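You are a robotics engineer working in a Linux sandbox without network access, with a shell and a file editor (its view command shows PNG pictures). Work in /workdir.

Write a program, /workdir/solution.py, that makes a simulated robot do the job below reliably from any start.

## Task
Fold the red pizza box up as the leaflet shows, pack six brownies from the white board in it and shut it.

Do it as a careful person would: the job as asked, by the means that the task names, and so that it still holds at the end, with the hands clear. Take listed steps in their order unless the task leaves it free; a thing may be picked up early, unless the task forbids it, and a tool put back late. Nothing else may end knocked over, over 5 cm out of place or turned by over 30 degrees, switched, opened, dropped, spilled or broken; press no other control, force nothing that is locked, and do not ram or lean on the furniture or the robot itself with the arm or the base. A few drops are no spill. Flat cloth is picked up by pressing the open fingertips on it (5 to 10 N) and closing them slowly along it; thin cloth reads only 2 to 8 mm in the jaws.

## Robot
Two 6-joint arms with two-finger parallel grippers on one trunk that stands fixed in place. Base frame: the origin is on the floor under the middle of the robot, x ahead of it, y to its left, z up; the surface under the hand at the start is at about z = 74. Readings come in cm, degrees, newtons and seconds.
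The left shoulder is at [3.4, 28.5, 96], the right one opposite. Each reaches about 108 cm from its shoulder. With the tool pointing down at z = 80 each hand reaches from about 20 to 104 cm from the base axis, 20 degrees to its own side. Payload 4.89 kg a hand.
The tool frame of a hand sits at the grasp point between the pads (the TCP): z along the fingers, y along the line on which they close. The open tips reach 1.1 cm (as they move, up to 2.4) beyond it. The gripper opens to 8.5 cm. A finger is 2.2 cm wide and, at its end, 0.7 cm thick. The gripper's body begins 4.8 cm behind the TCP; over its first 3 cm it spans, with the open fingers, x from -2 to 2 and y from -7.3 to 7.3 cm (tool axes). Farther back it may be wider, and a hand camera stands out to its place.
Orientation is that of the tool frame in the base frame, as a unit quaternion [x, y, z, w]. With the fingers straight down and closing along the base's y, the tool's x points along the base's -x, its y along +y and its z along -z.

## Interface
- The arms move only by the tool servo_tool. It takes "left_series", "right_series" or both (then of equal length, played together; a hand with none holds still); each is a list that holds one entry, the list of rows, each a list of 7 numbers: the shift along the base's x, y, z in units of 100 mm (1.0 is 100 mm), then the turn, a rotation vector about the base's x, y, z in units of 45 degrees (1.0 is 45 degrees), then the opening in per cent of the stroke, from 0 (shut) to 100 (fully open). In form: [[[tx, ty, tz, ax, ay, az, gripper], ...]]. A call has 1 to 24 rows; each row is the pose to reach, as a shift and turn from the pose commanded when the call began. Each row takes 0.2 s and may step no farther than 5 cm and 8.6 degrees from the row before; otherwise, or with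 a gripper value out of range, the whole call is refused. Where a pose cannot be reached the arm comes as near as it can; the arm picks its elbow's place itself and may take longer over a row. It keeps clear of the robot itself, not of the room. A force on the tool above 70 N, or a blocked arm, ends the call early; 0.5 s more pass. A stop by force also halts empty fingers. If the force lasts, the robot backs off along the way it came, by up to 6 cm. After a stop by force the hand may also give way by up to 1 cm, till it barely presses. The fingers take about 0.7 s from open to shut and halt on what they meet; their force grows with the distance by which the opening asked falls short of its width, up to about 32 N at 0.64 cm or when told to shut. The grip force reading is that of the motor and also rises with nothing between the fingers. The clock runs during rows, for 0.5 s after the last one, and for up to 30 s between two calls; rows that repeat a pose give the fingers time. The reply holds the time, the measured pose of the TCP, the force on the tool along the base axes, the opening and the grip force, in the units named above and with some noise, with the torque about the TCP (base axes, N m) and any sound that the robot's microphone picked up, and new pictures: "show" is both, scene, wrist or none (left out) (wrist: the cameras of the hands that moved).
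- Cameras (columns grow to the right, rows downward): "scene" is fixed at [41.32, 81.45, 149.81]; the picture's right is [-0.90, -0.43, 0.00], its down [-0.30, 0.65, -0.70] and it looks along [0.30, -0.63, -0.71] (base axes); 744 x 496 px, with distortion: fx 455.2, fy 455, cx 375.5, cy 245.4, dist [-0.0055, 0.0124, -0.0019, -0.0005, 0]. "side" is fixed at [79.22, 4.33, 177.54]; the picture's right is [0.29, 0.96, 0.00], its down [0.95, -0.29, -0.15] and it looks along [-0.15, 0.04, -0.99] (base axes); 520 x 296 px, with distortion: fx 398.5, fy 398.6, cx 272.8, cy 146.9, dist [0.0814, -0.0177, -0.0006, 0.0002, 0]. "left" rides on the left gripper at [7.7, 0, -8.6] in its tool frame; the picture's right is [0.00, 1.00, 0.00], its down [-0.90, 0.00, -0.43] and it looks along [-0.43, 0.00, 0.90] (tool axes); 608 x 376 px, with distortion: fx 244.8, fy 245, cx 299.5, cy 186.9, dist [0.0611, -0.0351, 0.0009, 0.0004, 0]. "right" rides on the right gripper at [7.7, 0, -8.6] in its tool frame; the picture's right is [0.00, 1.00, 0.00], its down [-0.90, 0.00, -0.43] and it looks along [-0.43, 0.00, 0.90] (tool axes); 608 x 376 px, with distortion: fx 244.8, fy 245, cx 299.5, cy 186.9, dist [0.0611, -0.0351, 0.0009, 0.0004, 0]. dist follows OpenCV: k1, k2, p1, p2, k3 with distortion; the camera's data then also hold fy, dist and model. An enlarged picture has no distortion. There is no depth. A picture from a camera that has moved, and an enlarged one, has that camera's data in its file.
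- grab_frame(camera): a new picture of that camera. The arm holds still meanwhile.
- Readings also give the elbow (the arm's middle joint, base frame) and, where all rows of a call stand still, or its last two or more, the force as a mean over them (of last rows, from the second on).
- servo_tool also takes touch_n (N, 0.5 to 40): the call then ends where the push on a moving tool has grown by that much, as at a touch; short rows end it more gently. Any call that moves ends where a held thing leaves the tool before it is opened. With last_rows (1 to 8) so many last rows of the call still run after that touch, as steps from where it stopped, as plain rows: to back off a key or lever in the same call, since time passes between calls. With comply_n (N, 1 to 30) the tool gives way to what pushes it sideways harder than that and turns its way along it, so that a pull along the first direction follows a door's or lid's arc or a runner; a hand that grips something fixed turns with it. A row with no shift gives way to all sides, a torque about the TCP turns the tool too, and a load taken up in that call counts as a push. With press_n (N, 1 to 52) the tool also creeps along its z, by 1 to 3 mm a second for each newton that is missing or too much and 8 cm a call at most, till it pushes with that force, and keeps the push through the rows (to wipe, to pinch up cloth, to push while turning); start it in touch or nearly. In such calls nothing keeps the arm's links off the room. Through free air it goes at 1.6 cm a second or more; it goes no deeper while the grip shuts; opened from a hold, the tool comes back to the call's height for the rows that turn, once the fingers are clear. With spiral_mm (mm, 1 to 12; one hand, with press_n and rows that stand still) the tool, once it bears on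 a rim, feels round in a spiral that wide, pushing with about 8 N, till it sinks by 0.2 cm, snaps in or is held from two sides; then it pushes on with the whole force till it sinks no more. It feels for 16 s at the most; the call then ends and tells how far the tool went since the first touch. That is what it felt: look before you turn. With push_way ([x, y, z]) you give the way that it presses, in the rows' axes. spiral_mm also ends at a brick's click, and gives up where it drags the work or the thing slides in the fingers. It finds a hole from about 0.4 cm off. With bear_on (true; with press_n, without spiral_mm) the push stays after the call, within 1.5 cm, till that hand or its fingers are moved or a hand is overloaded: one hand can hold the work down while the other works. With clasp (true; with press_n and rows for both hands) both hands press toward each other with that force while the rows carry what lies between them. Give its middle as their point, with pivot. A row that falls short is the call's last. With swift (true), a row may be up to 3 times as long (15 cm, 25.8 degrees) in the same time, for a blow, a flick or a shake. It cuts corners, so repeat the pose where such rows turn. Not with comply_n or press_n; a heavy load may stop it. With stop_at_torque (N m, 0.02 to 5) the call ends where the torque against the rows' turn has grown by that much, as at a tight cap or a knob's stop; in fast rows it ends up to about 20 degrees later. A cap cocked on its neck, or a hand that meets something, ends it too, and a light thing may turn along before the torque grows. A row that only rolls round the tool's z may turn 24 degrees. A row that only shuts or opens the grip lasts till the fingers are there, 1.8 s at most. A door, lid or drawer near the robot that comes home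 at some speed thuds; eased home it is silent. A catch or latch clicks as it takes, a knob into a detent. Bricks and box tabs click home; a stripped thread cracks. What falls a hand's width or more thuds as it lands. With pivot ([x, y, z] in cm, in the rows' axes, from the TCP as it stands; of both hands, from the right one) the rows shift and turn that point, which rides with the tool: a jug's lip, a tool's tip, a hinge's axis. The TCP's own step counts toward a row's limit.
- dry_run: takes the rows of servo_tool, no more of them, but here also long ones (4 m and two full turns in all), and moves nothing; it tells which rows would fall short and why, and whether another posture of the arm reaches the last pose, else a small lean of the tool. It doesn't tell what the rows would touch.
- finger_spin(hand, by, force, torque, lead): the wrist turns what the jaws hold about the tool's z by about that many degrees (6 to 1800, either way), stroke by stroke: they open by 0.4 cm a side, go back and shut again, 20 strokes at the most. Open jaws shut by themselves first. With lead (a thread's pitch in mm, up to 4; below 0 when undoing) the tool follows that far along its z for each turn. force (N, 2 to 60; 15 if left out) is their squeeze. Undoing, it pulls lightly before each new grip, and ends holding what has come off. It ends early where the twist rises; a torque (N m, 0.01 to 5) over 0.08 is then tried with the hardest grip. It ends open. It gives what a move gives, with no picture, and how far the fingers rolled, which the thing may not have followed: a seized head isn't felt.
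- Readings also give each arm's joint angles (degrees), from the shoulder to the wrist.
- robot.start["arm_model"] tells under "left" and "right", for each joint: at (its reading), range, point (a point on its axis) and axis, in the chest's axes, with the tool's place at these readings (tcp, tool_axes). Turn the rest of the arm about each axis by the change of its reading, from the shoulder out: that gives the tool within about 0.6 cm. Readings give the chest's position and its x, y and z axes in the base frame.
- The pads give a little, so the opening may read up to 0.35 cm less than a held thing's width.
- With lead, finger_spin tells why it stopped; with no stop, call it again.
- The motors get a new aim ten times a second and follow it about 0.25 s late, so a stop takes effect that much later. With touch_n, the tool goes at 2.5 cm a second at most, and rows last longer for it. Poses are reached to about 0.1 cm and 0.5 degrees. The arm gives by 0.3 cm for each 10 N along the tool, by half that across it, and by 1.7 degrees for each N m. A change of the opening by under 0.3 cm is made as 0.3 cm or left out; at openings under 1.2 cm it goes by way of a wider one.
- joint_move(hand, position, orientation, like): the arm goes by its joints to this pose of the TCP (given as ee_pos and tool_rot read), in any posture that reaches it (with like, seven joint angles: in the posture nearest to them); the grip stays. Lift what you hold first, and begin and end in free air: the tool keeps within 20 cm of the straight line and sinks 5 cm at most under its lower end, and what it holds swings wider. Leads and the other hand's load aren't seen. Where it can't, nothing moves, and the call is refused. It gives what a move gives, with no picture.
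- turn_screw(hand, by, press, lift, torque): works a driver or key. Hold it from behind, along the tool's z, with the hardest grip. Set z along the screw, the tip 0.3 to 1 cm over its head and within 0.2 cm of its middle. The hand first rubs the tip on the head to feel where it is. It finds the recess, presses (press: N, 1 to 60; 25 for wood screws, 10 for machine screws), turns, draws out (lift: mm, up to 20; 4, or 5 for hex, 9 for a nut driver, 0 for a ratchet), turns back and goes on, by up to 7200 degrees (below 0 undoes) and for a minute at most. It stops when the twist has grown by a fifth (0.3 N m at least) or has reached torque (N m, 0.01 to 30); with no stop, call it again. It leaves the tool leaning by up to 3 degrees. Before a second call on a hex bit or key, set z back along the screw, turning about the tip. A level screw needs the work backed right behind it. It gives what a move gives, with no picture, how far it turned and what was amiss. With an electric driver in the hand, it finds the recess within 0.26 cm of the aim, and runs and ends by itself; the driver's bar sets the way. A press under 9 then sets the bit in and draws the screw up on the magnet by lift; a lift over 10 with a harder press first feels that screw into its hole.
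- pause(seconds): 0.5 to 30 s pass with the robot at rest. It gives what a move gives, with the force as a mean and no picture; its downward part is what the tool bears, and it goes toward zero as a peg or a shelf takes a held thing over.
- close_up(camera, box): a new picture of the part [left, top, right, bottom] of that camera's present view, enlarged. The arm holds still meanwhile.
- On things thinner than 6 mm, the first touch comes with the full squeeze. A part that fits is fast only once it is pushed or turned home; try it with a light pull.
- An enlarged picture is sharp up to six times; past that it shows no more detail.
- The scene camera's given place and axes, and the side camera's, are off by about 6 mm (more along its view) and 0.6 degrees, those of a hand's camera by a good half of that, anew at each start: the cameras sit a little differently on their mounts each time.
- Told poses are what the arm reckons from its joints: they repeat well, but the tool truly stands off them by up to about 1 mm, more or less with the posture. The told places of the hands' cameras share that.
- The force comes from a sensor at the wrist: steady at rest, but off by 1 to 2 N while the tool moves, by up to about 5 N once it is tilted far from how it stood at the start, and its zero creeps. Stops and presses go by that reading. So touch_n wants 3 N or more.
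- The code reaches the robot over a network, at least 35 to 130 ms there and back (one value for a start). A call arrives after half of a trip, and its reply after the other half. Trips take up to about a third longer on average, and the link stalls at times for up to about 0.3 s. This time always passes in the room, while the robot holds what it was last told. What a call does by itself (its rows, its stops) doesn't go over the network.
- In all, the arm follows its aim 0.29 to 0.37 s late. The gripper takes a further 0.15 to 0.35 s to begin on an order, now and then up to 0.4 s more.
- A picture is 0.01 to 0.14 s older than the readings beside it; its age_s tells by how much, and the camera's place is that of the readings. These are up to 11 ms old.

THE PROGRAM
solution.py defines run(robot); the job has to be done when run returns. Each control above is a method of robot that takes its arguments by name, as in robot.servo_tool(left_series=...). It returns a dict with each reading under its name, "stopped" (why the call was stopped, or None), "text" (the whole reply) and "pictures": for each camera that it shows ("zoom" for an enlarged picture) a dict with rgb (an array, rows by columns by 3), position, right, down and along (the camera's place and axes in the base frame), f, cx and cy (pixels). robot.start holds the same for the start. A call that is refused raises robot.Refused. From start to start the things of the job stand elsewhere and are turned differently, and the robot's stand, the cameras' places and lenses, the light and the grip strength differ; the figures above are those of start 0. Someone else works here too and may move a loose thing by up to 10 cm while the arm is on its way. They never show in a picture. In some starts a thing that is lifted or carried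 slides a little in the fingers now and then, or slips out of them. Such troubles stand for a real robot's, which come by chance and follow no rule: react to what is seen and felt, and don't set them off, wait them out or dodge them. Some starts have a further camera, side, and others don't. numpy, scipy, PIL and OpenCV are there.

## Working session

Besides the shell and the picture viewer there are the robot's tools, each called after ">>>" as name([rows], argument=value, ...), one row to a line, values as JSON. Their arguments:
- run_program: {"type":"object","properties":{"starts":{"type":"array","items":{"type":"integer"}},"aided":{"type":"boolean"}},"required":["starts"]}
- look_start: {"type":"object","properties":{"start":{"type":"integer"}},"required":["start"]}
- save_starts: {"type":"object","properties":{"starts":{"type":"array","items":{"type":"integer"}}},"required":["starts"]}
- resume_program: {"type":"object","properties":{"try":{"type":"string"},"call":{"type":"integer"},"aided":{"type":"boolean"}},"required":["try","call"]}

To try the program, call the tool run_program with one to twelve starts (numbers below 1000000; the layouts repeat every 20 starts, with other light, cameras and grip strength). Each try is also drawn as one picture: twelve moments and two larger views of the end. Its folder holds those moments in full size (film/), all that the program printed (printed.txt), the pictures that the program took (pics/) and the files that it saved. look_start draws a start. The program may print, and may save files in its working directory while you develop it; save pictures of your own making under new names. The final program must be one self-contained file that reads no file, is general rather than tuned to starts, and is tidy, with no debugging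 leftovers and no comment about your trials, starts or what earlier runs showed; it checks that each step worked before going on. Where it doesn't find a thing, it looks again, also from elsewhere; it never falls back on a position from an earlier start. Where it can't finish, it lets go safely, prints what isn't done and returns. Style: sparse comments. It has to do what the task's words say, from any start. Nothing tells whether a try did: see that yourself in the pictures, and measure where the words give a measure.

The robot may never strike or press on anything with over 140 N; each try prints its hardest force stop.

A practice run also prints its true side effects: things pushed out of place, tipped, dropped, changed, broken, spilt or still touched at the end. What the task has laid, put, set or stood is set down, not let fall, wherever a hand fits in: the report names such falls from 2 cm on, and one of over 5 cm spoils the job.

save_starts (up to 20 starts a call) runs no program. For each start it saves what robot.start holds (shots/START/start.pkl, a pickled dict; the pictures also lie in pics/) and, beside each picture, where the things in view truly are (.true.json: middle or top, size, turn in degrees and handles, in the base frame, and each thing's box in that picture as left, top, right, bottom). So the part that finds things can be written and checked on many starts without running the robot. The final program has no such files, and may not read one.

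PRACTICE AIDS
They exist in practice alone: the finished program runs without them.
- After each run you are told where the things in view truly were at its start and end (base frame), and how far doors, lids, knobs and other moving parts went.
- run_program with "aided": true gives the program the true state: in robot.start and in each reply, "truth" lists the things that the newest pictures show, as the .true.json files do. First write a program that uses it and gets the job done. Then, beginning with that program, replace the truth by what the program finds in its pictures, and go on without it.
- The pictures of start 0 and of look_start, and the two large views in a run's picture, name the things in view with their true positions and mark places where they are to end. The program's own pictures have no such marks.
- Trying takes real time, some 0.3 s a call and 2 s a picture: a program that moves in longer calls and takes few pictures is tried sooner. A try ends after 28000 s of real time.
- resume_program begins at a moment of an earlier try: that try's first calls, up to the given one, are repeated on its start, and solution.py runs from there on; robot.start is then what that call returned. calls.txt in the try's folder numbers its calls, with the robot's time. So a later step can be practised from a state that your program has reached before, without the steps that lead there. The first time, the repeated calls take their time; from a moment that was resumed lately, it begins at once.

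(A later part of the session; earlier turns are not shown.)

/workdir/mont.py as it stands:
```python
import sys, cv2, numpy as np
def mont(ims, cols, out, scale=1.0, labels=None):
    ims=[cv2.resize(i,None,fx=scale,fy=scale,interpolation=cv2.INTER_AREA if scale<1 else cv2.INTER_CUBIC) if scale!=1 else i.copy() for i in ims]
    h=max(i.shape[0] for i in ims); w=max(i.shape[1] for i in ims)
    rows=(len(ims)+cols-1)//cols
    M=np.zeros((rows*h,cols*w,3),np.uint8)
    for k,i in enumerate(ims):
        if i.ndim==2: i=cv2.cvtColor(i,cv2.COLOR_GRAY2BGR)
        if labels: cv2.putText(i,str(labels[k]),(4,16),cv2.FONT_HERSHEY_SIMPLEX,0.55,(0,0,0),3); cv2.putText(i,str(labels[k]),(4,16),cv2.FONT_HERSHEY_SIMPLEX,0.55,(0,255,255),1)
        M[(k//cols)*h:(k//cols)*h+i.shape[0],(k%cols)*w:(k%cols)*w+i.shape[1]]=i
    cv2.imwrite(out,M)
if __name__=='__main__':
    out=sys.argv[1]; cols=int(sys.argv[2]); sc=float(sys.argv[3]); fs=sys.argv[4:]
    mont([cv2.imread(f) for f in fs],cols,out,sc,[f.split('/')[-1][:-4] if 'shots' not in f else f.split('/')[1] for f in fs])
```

View /workdir/v/a.png

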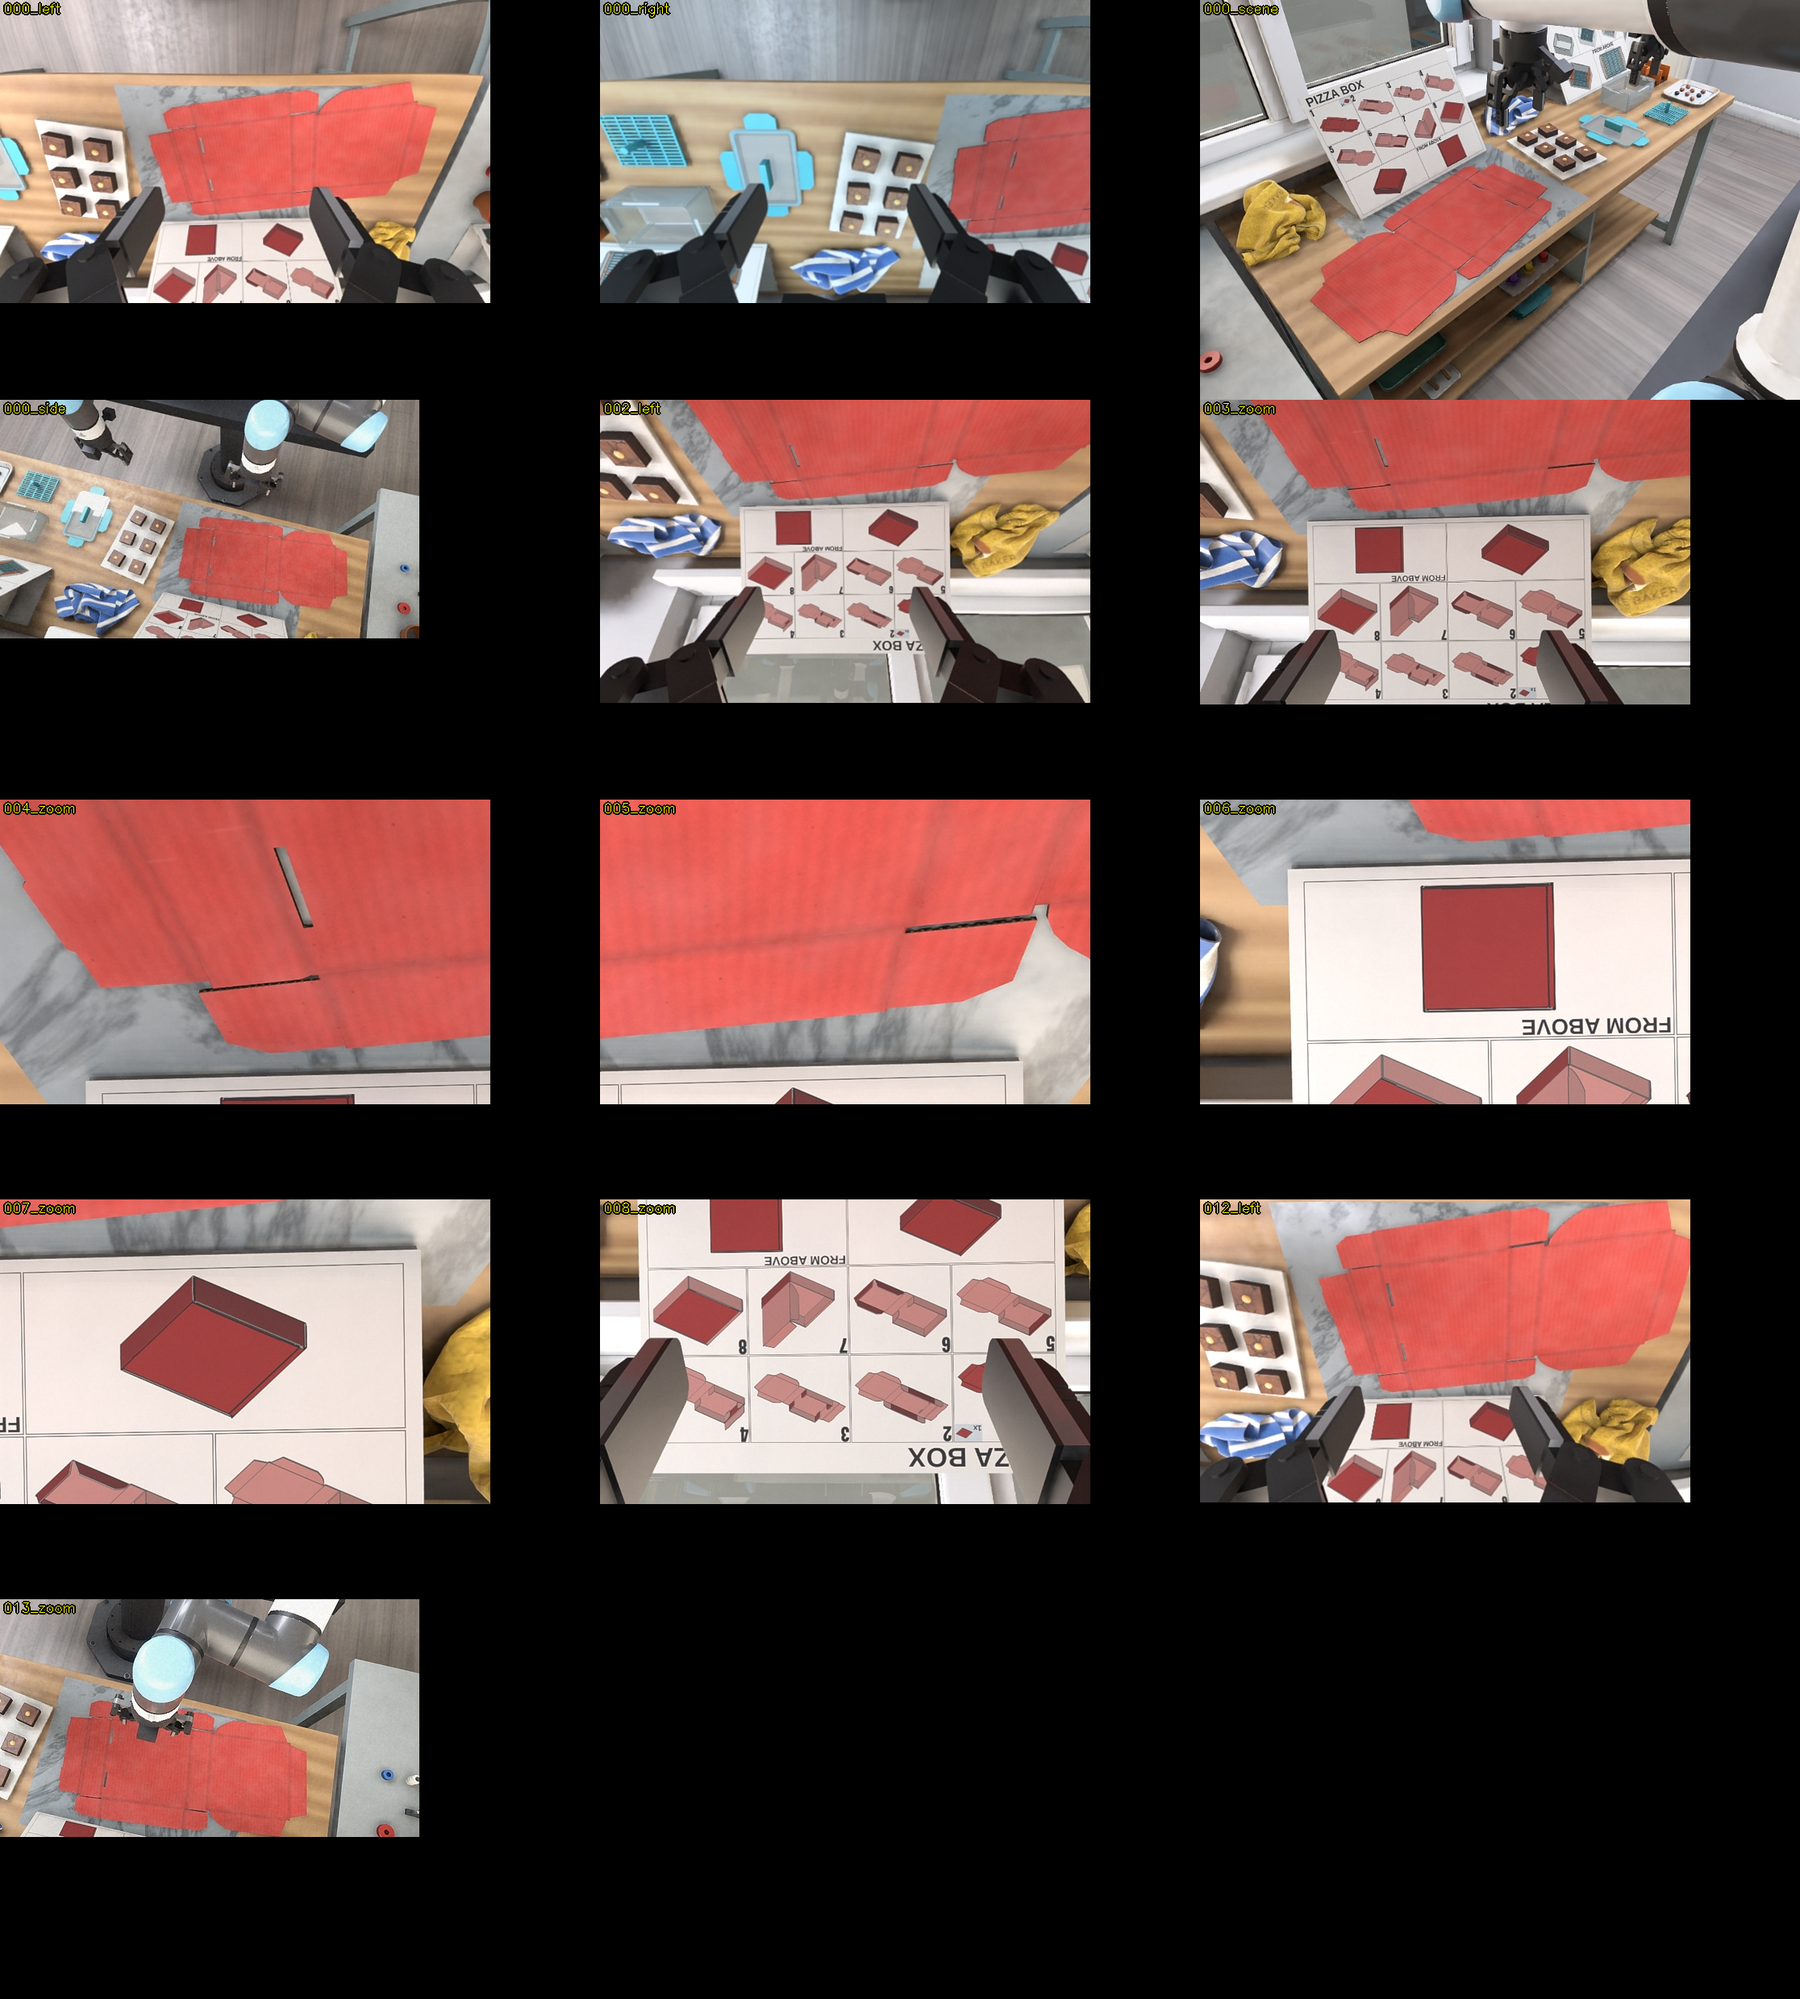

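```bash
cd /workdir; cat > solution.py <<'EOF'
import numpy as np, cv2, pickle
from scipy.spatial.transform import Rotation as R
def move(robot, hand, r, pos, rot, grip=100):
    p0=np.array(r[hand+'_ee_pos']); R0=R.from_quat(r[hand+'_tool_rot'])
    d=np.array(pos)-p0; rv=(rot*R0.inv()).as_rotvec(degrees=True)
    n=int(max(np.linalg.norm(d)/4,np.linalg.norm(rv)/8,1))+1
    rows=[list(d*k/n/10)+list(rv*k/n/45)+[grip] for k in range(1,n+1)]
    r=robot.servo_tool(**{hand+'_series':[rows]})
    return r
def proj(c,P):
    d=np.array(P)-c['position']; z=d@c['along']
    return c['cx']+c['f']*(d@c['right'])/z, c['cy']+c['f']*(d@c['down'])/z
def run(robot):
    r=robot.start
    D=R.from_quat([0,1,0,0])
    r=move(robot,'left',r,[74,14,104],R.from_euler('y',-45,degrees=True)*D)
    g=robot.grab_frame(camera='left')
    for y0 in (105,160):
      for x0 in (160,230,300,370):
        robot.close_up(camera='left', box=[x0,y0,x0+100,y0+62])
    r=move(robot,'left',r,[66,26,100],R.from_euler('y',20,degrees=True)*D)
    g=robot.grab_frame(camera='left')
    print(g['truth'])
    out=[g['pictures']['left']]
    for y0 in (0,90,180):
      for x0 in (40,170,300,430):
        out.append(robot.close_up(camera='left', box=[x0,y0,x0+160,y0+99])['pictures']['zoom'])
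    pickle.dump(out,open('zooms.pkl','wb'))
EOF
```

```text
(no output)
```

>>> run_program(starts=[4], aided=true)

```text
start 4: the program ran to its end; ended at 7 s after 24 calls; force stops 0; side effects: none; picture: runs/004_start4/film.png
truly, at the start (base frame, cm): red pizza box middle [68.6, 15.7, 74.1], turned 7.0 degrees; brownie middle [71.5, -24.5, 76.2], turned 86.0 degrees; red pizza box inside top [68.5, 15.9, 74.3], turned 7.0 degrees; brownie middle [64.7, -15.4, 76.2], turned 79.0 degrees; brownie middle [63.5, -23.3, 76.2], turned 76.0 degrees; brownie middle [80.5, -17.8, 76.2], turned 84.0 degrees; brownie middle [72.6, -16.6, 76.2], turned 83.0 degrees; brownie middle [79.4, -25.7, 76.2], turned 77.0 degrees; skinning box right clip middle [56.7, -42.5, 74.6], turned to 0.0 degrees (shut 0.0, open 90.0); skinning box front clip middle [67.0, -35.1, 74.6], turned to 0.0 degrees (shut 0.0, open 90.0); red pizza box left side middle [56.6, 14.2, 74.1], turned to 0.0 degrees (shut 90.0, open 0.0); skinning box lid middle [67.0, -42.5, 75.7], turned -180.0 degrees; white board middle [72.0, -20.6, 74.5], turned -99.0 degrees; red pizza box left back ear middle [55.0, 26.6, 74.1], turned to 0.0 degrees (shut 90.0, open 0.0); red pizza box left front ear middle [58.2, 1.6, 74.1], turned to -0.0 degrees (shut 90.0, open 0.0); skinning box back clip middle [67.0, -49.9, 74.6], turned to 0.0 degrees (shut 0.0, open 90.0)
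truly, at the end (base frame, cm): red pizza box middle [68.6, 15.7, 74.1], turned 7.0 degrees; brownie middle [71.5, -24.5, 76.2], turned 86.0 degrees; red pizza box inside top [68.5, 15.9, 74.3], turned 7.0 degrees; brownie middle [64.7, -15.4, 76.2], turned 79.0 degrees; brownie middle [63.5, -23.3, 76.2], turned 76.0 degrees; brownie middle [80.5, -17.8, 76.2], turned 84.0 degrees; brownie middle [72.6, -16.6, 76.2], turned 83.0 degrees; brownie middle [79.4, -25.7, 76.2], turned 77.0 degrees; red pizza box back wall middle [66.9, 28.2, 74.1], turned to -0.0 degrees (shut 90.0, open 0.0); red pizza box left back ear middle [55.0, 26.6, 74.1], turned to 0.0 degrees (shut 90.0, open 0.0); red pizza box right back ear middle [78.9, 29.7, 74.1], turned to 0.0 degrees (shut 90.0, open 0.0); red pizza box lid middle [65.4, 40.2, 74.1], turned to 0.0 degrees (shut 90.0, open 0.0); skinning box right clip middle [56.7, -42.5, 74.6], turned to 0.0 degrees (shut 0.0, open 90.0); red pizza box left side middle [56.6, 14.2, 74.1], turned to 0.0 degrees (shut 90.0, open 0.0); skinning box front clip middle [67.0, -35.1, 74.6], turned to 0.0 degrees (shut 0.0, open 90.0); red pizza box right side middle [80.5, 17.3, 74.1], turned to 0.0 degrees (shut 90.0, open 0.0)
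truly, parts that move: skinning box right clip turns from 0 (shut) to 90 (open) degrees: 0 at the start, 0 to 0 on the way, 0 at the end; skinning box front clip turns from 0 (shut) to 90 (open) degrees: 0 at the start, 0 to 0 on the way, 0 at the end; red pizza box left side turns from 90 (shut) to 0 (open) degrees: 0 at the start, 0 to 0 on the way, 0 at the end; red pizza box left back ear turns from 90 (shut) to 0 (open) degrees: 0 at the start, 0 to 0 on the way, 0 at the end; red pizza box left front ear turns from 90 (shut) to 0 (open) degrees: -0 at the start, -0 to -0 on the way, -0 at the end; skinning box back clip turns from 0 (shut) to 90 (open) degrees: 0 at the start, 0 to 0 on the way, 0 at the end; red pizza box right side turns from 90 (shut) to 0 (open) degrees: 0 at the start, 0 to 0 on the way, 0 at the end; red pizza box front wall turns from 90 (shut) to 0 (open) degrees: -0 at the start, -0 to -0 on the way, -0 at the end
3], 'yaw': 7.0, 'tilt': 0, 'foot_top_z': [74.0, 74.3]}, {'name': 'brownie', 'centre': [71.5, -24.5, 76.2], 'size': [4.5, 4.5, 2.5], 'yaw': 86.0, 'tilt': 0, 'foot_top_z': [75.0, 77.5]}, {'name': 'red pizza box inside', 'top': [68.5, 15.9, 74.3], 'size': [16.6, 16.6], 'yaw': 7.0}, {'name': 'brownie', 'centre': [64.7, -15.4, 76.2], 'size': [4.5, 4.5, 2.5], 'yaw': 79.0, 'tilt': 0, 'foot_top_z': [75.0, 77.5]}, {'name': 'brownie', 'centre': [63.5, -23.3, 76.2], 'size': [4.5, 4.5, 2.5], 'yaw': 76.0, 'tilt': 0, 'foot_top_z': [75.0, 77.5]}, {'name': 'brownie', 'centre': [80.5, -17.8, 76.2], 'size': [4.5, 4.5, 2.5], 'yaw': 84.0, 'tilt': 0, 'foot_top_z': [75.0, 77.5]}, {'name': 'brownie', 'centre': [72.6, -16.6, 76.2], 'size': [4.5, 4.5, 2.5], 'yaw': 83.0, 'tilt': 0, 'foot_top_z': [75.0, 77.5]}, {'name': 'brownie', 'centre': [79.4, -25.7,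 76.2], 'size': [4.5, 4.5, 2.5], 'yaw': 77.0, 'tilt': 0, 'foot_top_z': [75.0, 77.5]}, {'name': 'red pizza box back wall', 'centre': [66.9, 28.2, 74.1], 'moves': 'turns', 'axis': [0.99, 0.13, 0.0], 'pivot': [67.3, 25.8, 74.1], 'now': -0.0, 'shut_open': [90.0, 0.0]}, {'name': 'red pizza box left back ear', 'centre': [55.0, 26.6, 74.1], 'handles': [[55.7, 28.8, 74.1]], 'moves': 'turns', 'axis': [0.99, 0.13, 0.0], 'pivot': [55.3, 23.9, 74.1], 'now': 0.0, 'shut_open': [90.0, 0.0]}, {'name': 'red pizza box right back ear', 'centre': [78.9, 29.7, 74.1], 'handles': [[78.2, 31.7, 74.1]], 'moves': 'turns', 'axis': [0.99, 0.13, 0.0], 'pivot': [79.3, 27.0, 74.1], 'now': 0.0, 'shut_open': [90.0, 0.0]}, {'name': 'red pizza box lid', 'centre': [65.4, 40.2, 74.1], 'moves': 'turns', 'axis': [0.99, 0.13, 0.0], 'pivot': [66.6, 30.6, 74.1], 'now': 0.0, 'shut_open': [90.0, 0.0]}, {'name': 'skinning box right clip', 'centre': [56.7, -42.5, 74.6], 'handles': [[55.6, -42.5, 74.6]], 'moves': 'turns', 'axis': [0.0, -1.0, 0.0], 'pivot': [57.8, -42.5, 74.6], 'now': 0.0, 'shut_open': [0.0, 90.0]}, {'name': 'red pizza box left side', 'centre': [56.6, 14.2, 74.1], 'moves': 'turns', 'axis': [-0.13, 0.99, 0.0], 'pivot': [59.0, 14.5, 74.1], 'now': 0.0, 'shut_open': [90.0, 0.0]}, {'name': 'skinning box front clip', 'centre': [67.0, -35.1, 74.6], 'handles': [[67.0, -34.1, 74.6]], 'moves': 'turns', 'axis': [-1.0, 0.0, 0.0], 'pivot': [67.0, -36.2, 74.6], 'now': 0.0, 'shut_open': [0.0, 90.0]}, {'name': 'red pizza box right side', 'centre': [80.5, 17.3, 74.1], 'moves': 'turns', 'axis': [0.13, -0.99, 0.0], 'pivot': [78.1, 17.0, 74.1], 'now': 0.0, 'shut_open': [90.0, 0.0]}]
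```

```bash
cd /workdir; ls runs/004*/ runs/004*/pics; python3 - <<'EOF'
import cv2,glob
from mont import mont
fs=sorted(glob.glob('runs/004_start4/pics/*zoom.png'))
ims=[cv2.rotate(cv2.imread(f),cv2.ROTATE_180) for f in fs[:8]][::-1]
mont(ims,3,'v/a.png')
mont([cv2.imread(f) for f in sorted(glob.glob('runs/004_start4/pics/*left.png'))],3,'v/b.png')
EOF
```

```text
runs/004_start4/:
calls.txt
film
film.png
pics
printed.txt
solution.py
zooms.pkl

runs/004_start4/pics:
000_left.json
000_left.png
000_right.json
000_right.png
000_scene.json
000_scene.png
000_side.json
000_side.png
002_left.json
002_left.png
003_zoom.json
003_zoom.png
004_zoom.json
004_zoom.png
005_zoom.json
005_zoom.png
006_zoom.json
006_zoom.png
007_zoom.json
007_zoom.png
008_zoom.json
008_zoom.png
009_zoom.json
009_zoom.png
010_zoom.json
010_zoom.png
013_left.json
013_left.png
014_zoom.json
014_zoom.png
015_zoom.json
015_zoom.png
016_zoom.json
016_zoom.png
017_zoom.json
017_zoom.png
018_zoom.json
018_zoom.png
019_zoom.json
019_zoom.png
020_zoom.json
020_zoom.png
021_zoom.json
021_zoom.png
022_zoom.json
022_zoom.png
023_zoom.json
023_zoom.png
024_zoom.json
024_zoom.png
025_zoom.json
025_zoom.png
```

View /workdir/v/a.png

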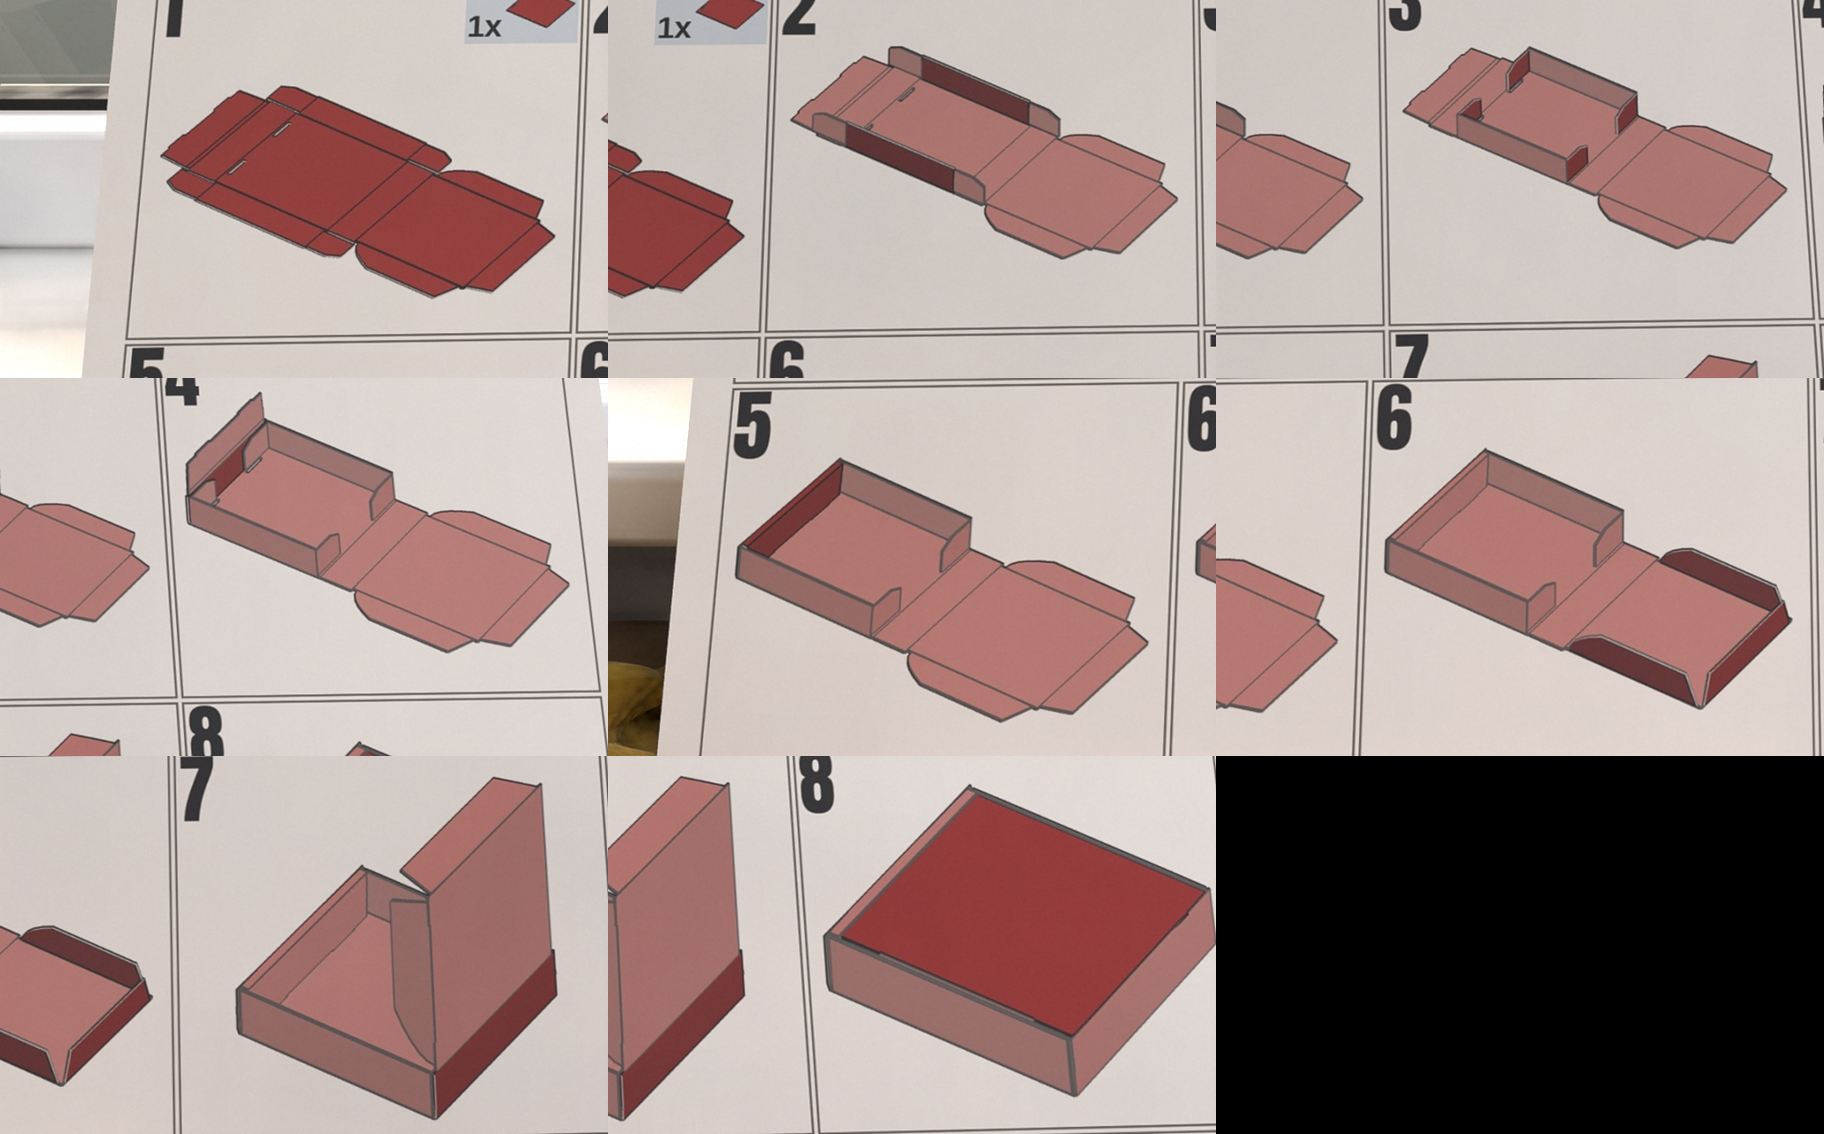

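View /workdir/v/b.png

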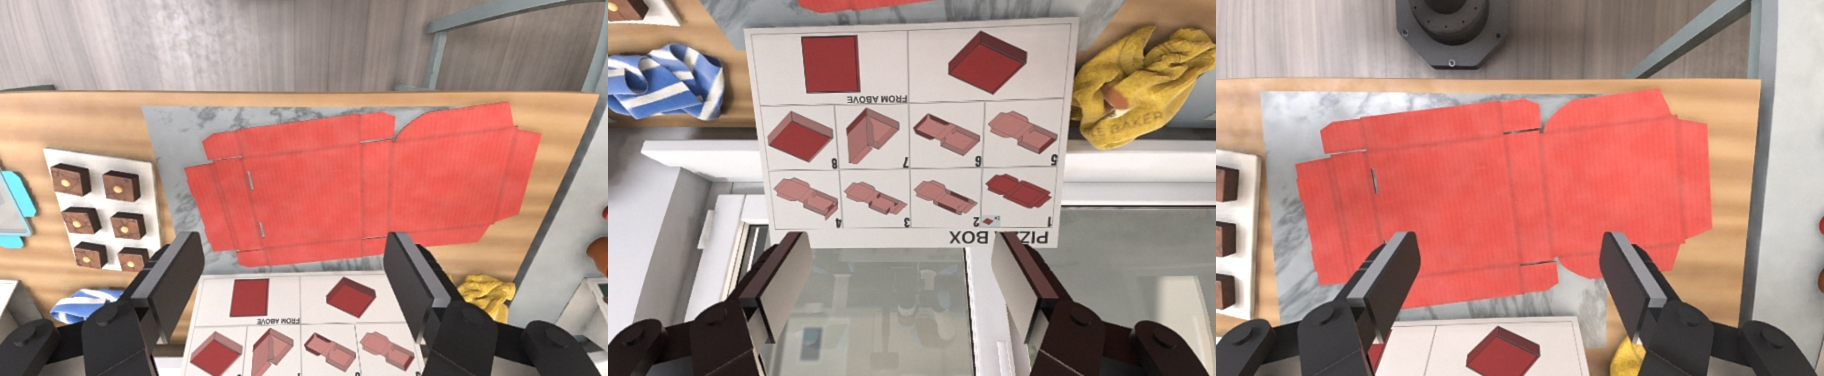

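```bash
cd /workdir; cat > geo.py <<'EOF'
import numpy as np, cv2, json
def project(c,P):
    d=np.asarray(P,float)-np.asarray(c['position']); z=d@np.asarray(c['along'])
    z=np.where(z>1e-3,z,1e-3)
    x=d@np.asarray(c['right'])/z; y=d@np.asarray(c['down'])/z
    if 'dist' in c and c['dist'] is not None:
        k1,k2,p1,p2,k3=c['dist']; r2=np.minimum(x*x+y*y,3.0); g=1+k1*r2+k2*r2*r2+k3*r2**3
        x,y=x*g+2*p1*x*y+p2*(r2+2*x*x), y*g+p1*(r2+2*y*y)+2*p2*x*y
    return np.stack([c['cx']+c['f']*x,c['cy']+c.get('fy',c['f'])*y],-1)
def ray(c,uv):
    uv=np.asarray(uv,float).reshape(-1,1,2)
    K=np.array([[c['f'],0,c['cx']],[0,c.get('fy',c['f']),c['cy']],[0,0,1]])
    n=cv2.undistortPoints(uv,K,np.array(c.get('dist',np.zeros(5)),float)).reshape(-1,2)
    return n[:,:1]*np.asarray(c['right'])+n[:,1:]*np.asarray(c['down'])+np.asarray(c['along'])
def onz(c,uv,z):
    d=ray(c,uv); p=np.asarray(c['position']); return p+d*((z-p[2])/d[:,2:])
def load(f):
    c=json.load(open(f[:-4]+'.json')); c['rgb']=cv2.imread(f)[...,::-1].copy(); return c
EOF
python3 - <<'EOF'
import pickle,numpy as np,cv2
from geo import *
Z=pickle.load(open('runs/004_start4/zooms.pkl','rb'))
a=np.radians(7.3); C=np.array([68.6,15.7,74.3]); U=np.array([np.cos(a),np.sin(a),0]); V=np.array([-np.sin(a),np.cos(a),0])
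s=28
vs=np.arange(-22,42,1/s); us=np.arange(-16,16,1/s)
VV,UU=np.meshgrid(vs,us)
P=C+UU[...,None]*U+VV[...,None]*V
out=np.zeros(P.shape,np.uint8)
for c in Z:
    uv=project(c,P).astype(np.float32)
    im=cv2.remap(c['rgb'],uv[...,0],uv[...,1],cv2.INTER_LINEAR)
    h,w=c['rgb'].shape[:2]
    m=(uv[...,0]>1)&(uv[...,0]<w-2)&(uv[...,1]>1)&(uv[...,1]<h-2)
    out[m]=im[m]
out=out[...,::-1].copy()
for v in range(-22,42,2):
    cv2.line(out,(int((v+22)*s),0),(int((v+22)*s),10),(0,0,0)); cv2.putText(out,str(v),(int((v+22)*s)-8,24),0,0.4,(0,0,0))
for u in range(-16,16,2):
    cv2.line(out,(0,int((u+16)*s)),(10,int((u+16)*s)),(0,0,0)); cv2.putText(out,str(u),(12,int((u+16)*s)+4),0,0.4,(0,0,0))
cv2.imwrite('v/a.png',out)
EOF
```

```text
(no output)
```

View /workdir/v/a.png

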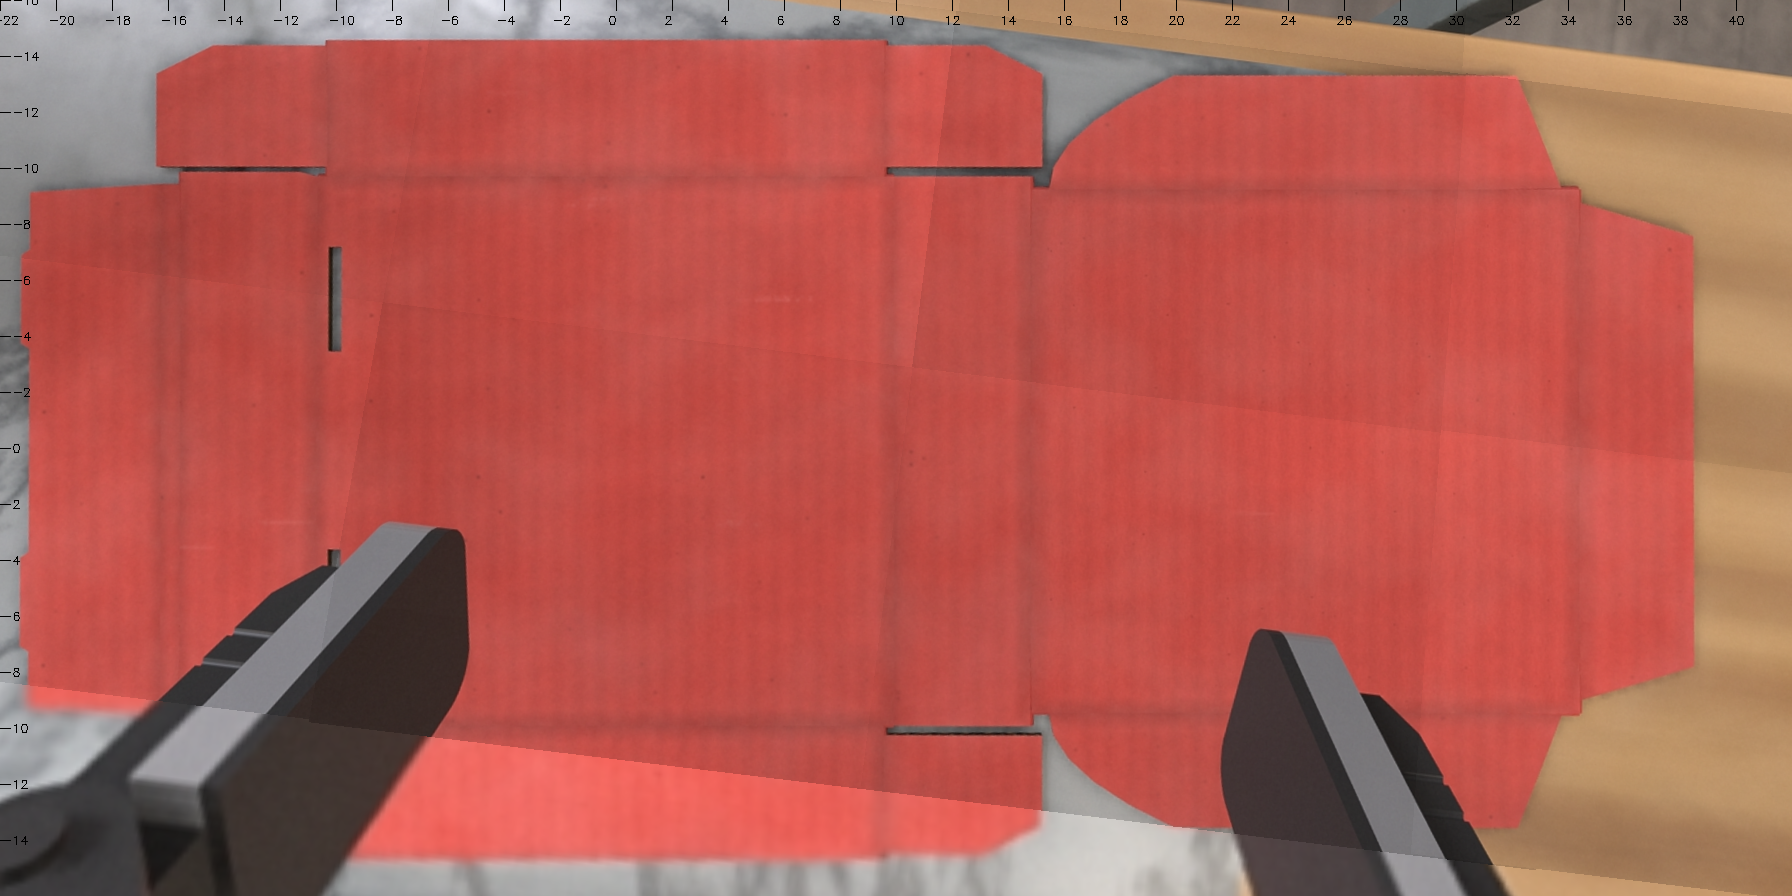

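```bash
cd /workdir; mkdir -p src; cat > src/rig0.py <<'EOF'
import numpy as np, cv2, pickle
from scipy.spatial.transform import Rotation as R
np.set_printoptions(precision=2, suppress=True, linewidth=160)
DOWN=R.from_quat([0,1,0,0])
Z=np.array([0,0,1.])
def rot(axis,deg): return R.from_rotvec(np.asarray(axis,float)/np.linalg.norm(axis)*deg,degrees=True)
def project(c,P):
    d=np.asarray(P,float)-np.asarray(c['position']); z=d@np.asarray(c['along'])
    z=np.where(z>1e-3,z,1e-3)
    x=d@np.asarray(c['right'])/z; y=d@np.asarray(c['down'])/z
    if c.get('dist') is not None:
        k1,k2,p1,p2,k3=c['dist']; r2=np.minimum(x*x+y*y,3.0); g=1+k1*r2+k2*r2*r2+k3*r2**3
        x,y=x*g+2*p1*x*y+p2*(r2+2*x*x), y*g+p1*(r2+2*y*y)+2*p2*x*y
    return np.stack([c['cx']+c['f']*x,c['cy']+c.get('fy',c['f'])*y],-1)
class Rig:
    def __init__(s,robot):
        s.robot=robot; s.r=robot.start
        s.p={}; s.q={}; s.g={}
        for h in ('left','right'):
            s.sync(h); s.g[h]=min(s.r[h+'_opening'],8.5)
        s.cams=dict(robot.start.get('pictures',{}))
    def sync(s,h):
        s.p[h]=np.array(s.r[h+'_ee_pos'],float); s.q[h]=R.from_quat(s.r[h+'_tool_rot'])
    def pos(s,h): return np.array(s.r[h+'_ee_pos'],float)
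    def force(s,h): return np.array(s.r[h+'_force'],float)
    def play(s,paths,**kw):
        n=max(len(v) for v in paths.values())
        paths={h:list(v)+[v[-1]]*(n-len(v)) for h,v in paths.items()}
        for i in range(0,n,24):
            args={}
            for h,v in paths.items():
                args[h+'_series']=[[[float(x) for x in (*((p-s.p[h])/10),*((q*s.q[h].inv()).as_rotvec(degrees=True)/45),min(100,max(0,g/8.5*100)))] for p,q,g in v[i:i+24]]]
            s.r=s.robot.servo_tool(**args,**kw)
            for h,v in paths.items():
                s.p[h],s.q[h],s.g[h]=v[i:i+24][-1]
                if s.r['stopped'] or 'press_n' in kw: s.sync(h)
            if s.r['stopped']: break
        return s.r
    def line(s,h,p=None,q=None,g=None,step=4.0,turn=8.0,start=None):
        p0,q0,g0=start or (s.p[h],s.q[h],s.g[h])
        p=p0 if p is None else np.array(p,float); q=q0 if q is None else q; g=g0 if g is None else g
        rv=(q*q0.inv()).as_rotvec(degrees=True)
        n=int(max(np.linalg.norm(p-p0)/step,np.linalg.norm(rv)/turn))+1
        return [(p0+(p-p0)*k/n,R.from_rotvec(rv*k/n,degrees=True)*q0,g) for k in range(1,n+1)]
    def go(s,h,p=None,q=None,g=None,step=4.0,turn=8.0,**kw):
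        return s.play({h:s.line(h,p,q,g,step,turn)},**kw)
    def log(s,tag,h):
        r=s.r
        print(f"{tag} t={r['time']} {h} pos={s.pos(h)} cmd={s.p[h]} F={s.force(h)} T={np.array(r[h+'_torque'])} op={r[h+'_opening']} gf={r[h+'_finger_force']} stop={r['stopped']}", [l for l in r['text'].split('\n') if 'sound' in l or 'short' in l or 'hear' in l])
    def zoom(s,cam,P,half):
        if cam in ('left','right') or cam not in s.cams: s.cams[cam]=s.robot.grab_frame(camera=cam)['pictures'][cam]
        c=s.cams[cam]; u,v=project(c,P); d=np.linalg.norm(np.array(P)-c['position']); w=half*c['f']/d
        H,W=c['rgb'].shape[:2]; hh=w*H/W
        u=np.clip(u,w,W-w); v=np.clip(v,hh,H-hh)
        r=s.robot.close_up(camera=cam,box=[int(max(0,u-w)),int(max(0,v-hh)),int(min(W,u+w)),int(min(H,v+hh))])
        s.truth=r.get('truth')
        return r['pictures']['zoom']
    def angles(s):
        return {t['name'][14:]:t['now'] for t in (s.truth or []) if t['name'].startswith('red pizza box') and 'now' in t}
    def box(s):
        return [(t['centre'],t['yaw'],t['tilt']) for t in (s.truth or []) if t['name']=='red pizza box']
EOF
cat > src/e1.py <<'EOF'
def run(robot):
    g=Rig(robot)
    Ql=rot([1,0,0],-0)*DOWN
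    Qr=rot([1,0,0],80)*rot(Z,90)*DOWN
    g.play({'left':g.line('left',[54,10,92],rot(Z,90)*DOWN,0),'right':g.line('right',[52,-14,95],rot([1,0,0],62)*rot(Z,90)*DOWN,8.5)})
    g.log('a','left'); g.log('a','right')
    g.zoom('right',[54,10,97],14)
    g.go('left',g=8.5); g.go('left')
    g.zoom('right',[54,10,97],14)
    g.go('left',q=DOWN,g=0)
    g.zoom('right',[54,10,97],14)
    g.go('left',q=rot(Z,90)*DOWN,g=0)
    g.zoom('right',[54,10,92],6)
    g.go('right',[52,-28,100],DOWN)
    g.go('left',[55,-3.5,79],DOWN)
    r=g.go('left',[55,-3.5,75.5],step=0.2,touch_n=3); print(r['text']); g.log('table','left')
    g.go('left'); g.log('still','left')
    g.go('left',g.p['left']+[0,0,0.1]); g.log('up .1','left')
    g.go('left',g.p['left']+[0,0,0.1]); g.log('up .1','left')
    g.go('left',g.p['left']+[0,0,0.1]); g.log('up .1','left')
    g.go('left',g.p['left']+[0,0,2])
    g.go('left',[62,10,78])
    r=g.go('left',[62,10,75.5],step=0.2,touch_n=3); g.log('card','left')
    g.go('left'); g.log('still','left')
    g.go('left',g.p['left']+[0,0,0.1]); g.log('up .1','left')
    g.go('left',g.p['left']+[0,0,0.1]); g.log('up .1','left')
    r=g.go('left',press_n=10); g.log('press','left'); print(r['text'][-400:])
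    for k in range(3):
        g.go('left',g.p['left']+[-1,0,0],step=0.25,press_n=10); g.log('drag','left')
    g.zoom('scene',[68,15,75],25); print(g.box())
    g.go('left',g.p['left']+[0,0,5])
EOF
cat src/rig0.py src/e1.py > solution.py
```

```text
(no output)
```

>>> run_program(starts=[4], aided=true)

```text
start 4: the program ran to its end; ended at 42 s after 32 calls; force stops 0; side effects: none; picture: runs/005_start4/film.png
truly, at the start (base frame, cm): red pizza box middle [68.6, 15.7, 74.1], turned 7.0 degrees; brownie middle [71.5, -24.5, 76.2], turned 86.0 degrees; red pizza box inside top [68.5, 15.9, 74.3], turned 7.0 degrees; brownie middle [64.7, -15.4, 76.2], turned 79.0 degrees; brownie middle [63.5, -23.3, 76.2], turned 76.0 degrees; brownie middle [80.5, -17.8, 76.2], turned 84.0 degrees; brownie middle [72.6, -16.6, 76.2], turned 83.0 degrees; brownie middle [79.4, -25.7, 76.2], turned 77.0 degrees; skinning box right clip middle [56.7, -42.5, 74.6], turned to 0.0 degrees (shut 0.0, open 90.0); skinning box front clip middle [67.0, -35.1, 74.6], turned to 0.0 degrees (shut 0.0, open 90.0); red pizza box left side middle [56.6, 14.2, 74.1], turned to 0.0 degrees (shut 90.0, open 0.0); skinning box lid middle [67.0, -42.5, 75.7], turned -180.0 degrees; white board middle [72.0, -20.6, 74.5], turned -99.0 degrees; red pizza box left back ear middle [55.0, 26.6, 74.1], turned to 0.0 degrees (shut 90.0, open 0.0); red pizza box left front ear middle [58.2, 1.6, 74.1], turned to -0.0 degrees (shut 90.0, open 0.0); skinning box back clip middle [67.0, -49.9, 74.6], turned to 0.0 degrees (shut 0.0, open 90.0)
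truly, at the end (base frame, cm): red pizza box middle [67.0, 15.3, 74.1], turned 5.0 degrees; brownie middle [71.5, -24.5, 76.2], turned 86.0 degrees; red pizza box inside top [67.0, 15.5, 74.3], turned 5.0 degrees; brownie middle [64.7, -15.4, 76.2], turned 79.0 degrees; brownie middle [63.5, -23.3, 76.2], turned 76.0 degrees; brownie middle [80.5, -17.8, 76.2], turned 84.0 degrees; brownie middle [72.6, -16.6, 76.2], turned 83.0 degrees; brownie middle [79.4, -25.7, 76.2], turned 77.0 degrees; red pizza box left side middle [55.0, 14.3, 74.2], turned to 0.1 degrees (shut 90.0, open 0.0); red pizza box left front ear middle [56.1, 1.6, 74.2], turned to 0.0 degrees (shut 90.0, open 0.0); red pizza box front wall middle [68.1, 2.8, 74.2], turned to 0.0 degrees (shut 90.0, open 0.0); red pizza box wall top middle [68.3, 0.1, 74.2], turned to -0.0 degrees (shut 90.0, open 0.0); red pizza box inner wall middle [68.6, -2.6, 74.2], turned to -0.0 degrees (shut 90.0, open 0.0); red pizza box left back ear middle [53.9, 26.8, 74.2], turned to 0.0 degrees (shut 90.0, open 0.0); red pizza box back wall middle [65.9, 27.9, 74.1], turned to 0.0 degrees (shut 90.0, open 0.0); red pizza box right side middle [79.0, 16.4, 74.1], turned to -0.0 degrees (shut 90.0, open 0.0)
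truly, parts that move: skinning box right clip turns from 0 (shut) to 90 (open) degrees: 0 at the start, 0 to 0 on the way, 0 at the end; skinning box front clip turns from 0 (shut) to 90 (open) degrees: 0 at the start, 0 to 0 on the way, 0 at the end; red pizza box left side turns from 90 (shut) to 0 (open) degrees: 0 at the start, 0 to 0.1 on the way, 0.1 at the end; red pizza box left back ear turns from 90 (shut) to 0 (open) degrees: 0 at the start, 0 to 0 on the way, 0 at the end; red pizza box left front ear turns from 90 (shut) to 0 (open) degrees: -0 at the start, -0 to -0 on the way, 0 at the end; skinning box back clip turns from 0 (shut) to 90 (open) degrees: 0 at the start, 0 to 0 on the way, 0 at the end; red pizza box front wall turns from 90 (shut) to 0 (open) degrees: -0 at the start, -0 to -0 on the way, 0 at the end; red pizza box wall top turns from 90 (shut) to 0 (open) degrees: -0 at the start, -0 to -0 on the way, -0 at the end
ng as the tool got
table t=23.4 left pos=[54.99 -3.52 76.39] cmd=[54.99 -3.52 76.39] F=[-0.3  0.3  0.9] T=[-0.04 -0.05  0.03] op=0.0 gf=24.9 stop=stopped in row 16 (left hand): the force on the tool changed by as much as was asked; the commanded pose now lies on the row's line, as far along as the tool got []
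still t=24.3 left pos=[54.99 -3.52 76.39] cmd=[54.99 -3.52 76.39] F=[-0.1  0.2  0.5] T=[-0.01 -0.02  0.02] op=0.0 gf=25.3 stop=None []
up .1 t=25.2 left pos=[54.99 -3.52 76.49] cmd=[54.99 -3.52 76.49] F=[0.  0.3 0.3] T=[-0.05  0.    0.02] op=0.0 gf=25.2 stop=None []
up .1 t=26.1 left pos=[54.97 -3.54 76.58] cmd=[54.99 -3.52 76.59] F=[-0.1  0.2  0.4] T=[ 0.   -0.01  0.01] op=0.0 gf=24.9 stop=None []
up .1 t=27.0 left pos=[54.98 -3.55 76.68] cmd=[54.99 -3.52 76.69] F=[ 0.1 -0.1 -0.2] T=[0.03 0.   0.  ] op=0.0 gf=25.1 stop=None []
card t=31.8 left pos=[62.02 10.02 76.69] cmd=[62.02 10.02 76.69] F=[ 0.1 -0.3  0.9] T=[0.03 0.01 0.02] op=0.0 gf=24.7 stop=stopped in row 9 (left hand): the force on the tool changed by as much as was asked; the commanded pose now lies on the row's line, as far along as the tool got []
still t=32.7 left pos=[62.02 10.02 76.69] cmd=[62.02 10.02 76.69] F=[ 0.1 -0.2  0.3] T=[0.03 0.01 0.01] op=0.0 gf=24.9 stop=None []
up .1 t=33.6 left pos=[62.02 10.03 76.78] cmd=[62.02 10.02 76.79] F=[-0.3  0.   0.3] T=[ 0.02 -0.03  0.02] op=0.0 gf=25.6 stop=None []
up .1 t=34.8 left pos=[62.02 10.05 76.87] cmd=[62.02 10.02 76.89] F=[-0.2 -0.1  0. ] T=[ 0.03 -0.01  0.01] op=0.0 gf=25.2 stop=None []
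press t=35.7 left pos=[62.   10.03 76.67] cmd=[62.   10.03 76.67] F=[-1.4  0.4  4.5] T=[ 0.04 -0.01  0.03] op=0.0 gf=25.3 stop=None []
 [-0.001, 1.0, 0.0, 0.001]
right_force: [0.0, -0.1, 0.5]
right_torque: [0.02, 0.01, 0.0]
right_opening: 8.53
right_finger_force: 0.2
right_joint angles: [0.7, -0.5, 0.0, 111.8, 111.4, 90.0, 0.7]
right_elbow: [5.59, -41.3, 138.5]
left joints allow a turn about the tool's z of: [190.0, -150.0]
chest position: [-0.0, -0.01, 95.99]
chest axes: [[1.0, 0.0, 0.0001], [0.0, 1.0, 0.0], [-0.0001, 0.0, 1.0]]
drag t=37.4 left pos=[61.25  9.99 76.66] cmd=[61.25  9.99 76.66] F=[4.2 0.1 8.9] T=[ 0.09  0.02 -0.01] op=0.0 gf=24.5 stop=None []
drag t=39.1 left pos=[60.31  9.97 76.67] cmd=[60.31  9.97 76.67] F=[ 4.3 -0.6  8.5] T=[ 0.04  0.   -0.02] op=0.0 gf=25.0 stop=None []
drag t=40.8 left pos=[59.25  9.98 76.67] cmd=[59.25  9.98 76.67] F=[ 4.  -0.7  8.8] T=[ 0.05 -0.04 -0.02] op=0.0 gf=24.4 stop=None []
[([67.1, 15.3, 74.1], 5.0, 0)]
```

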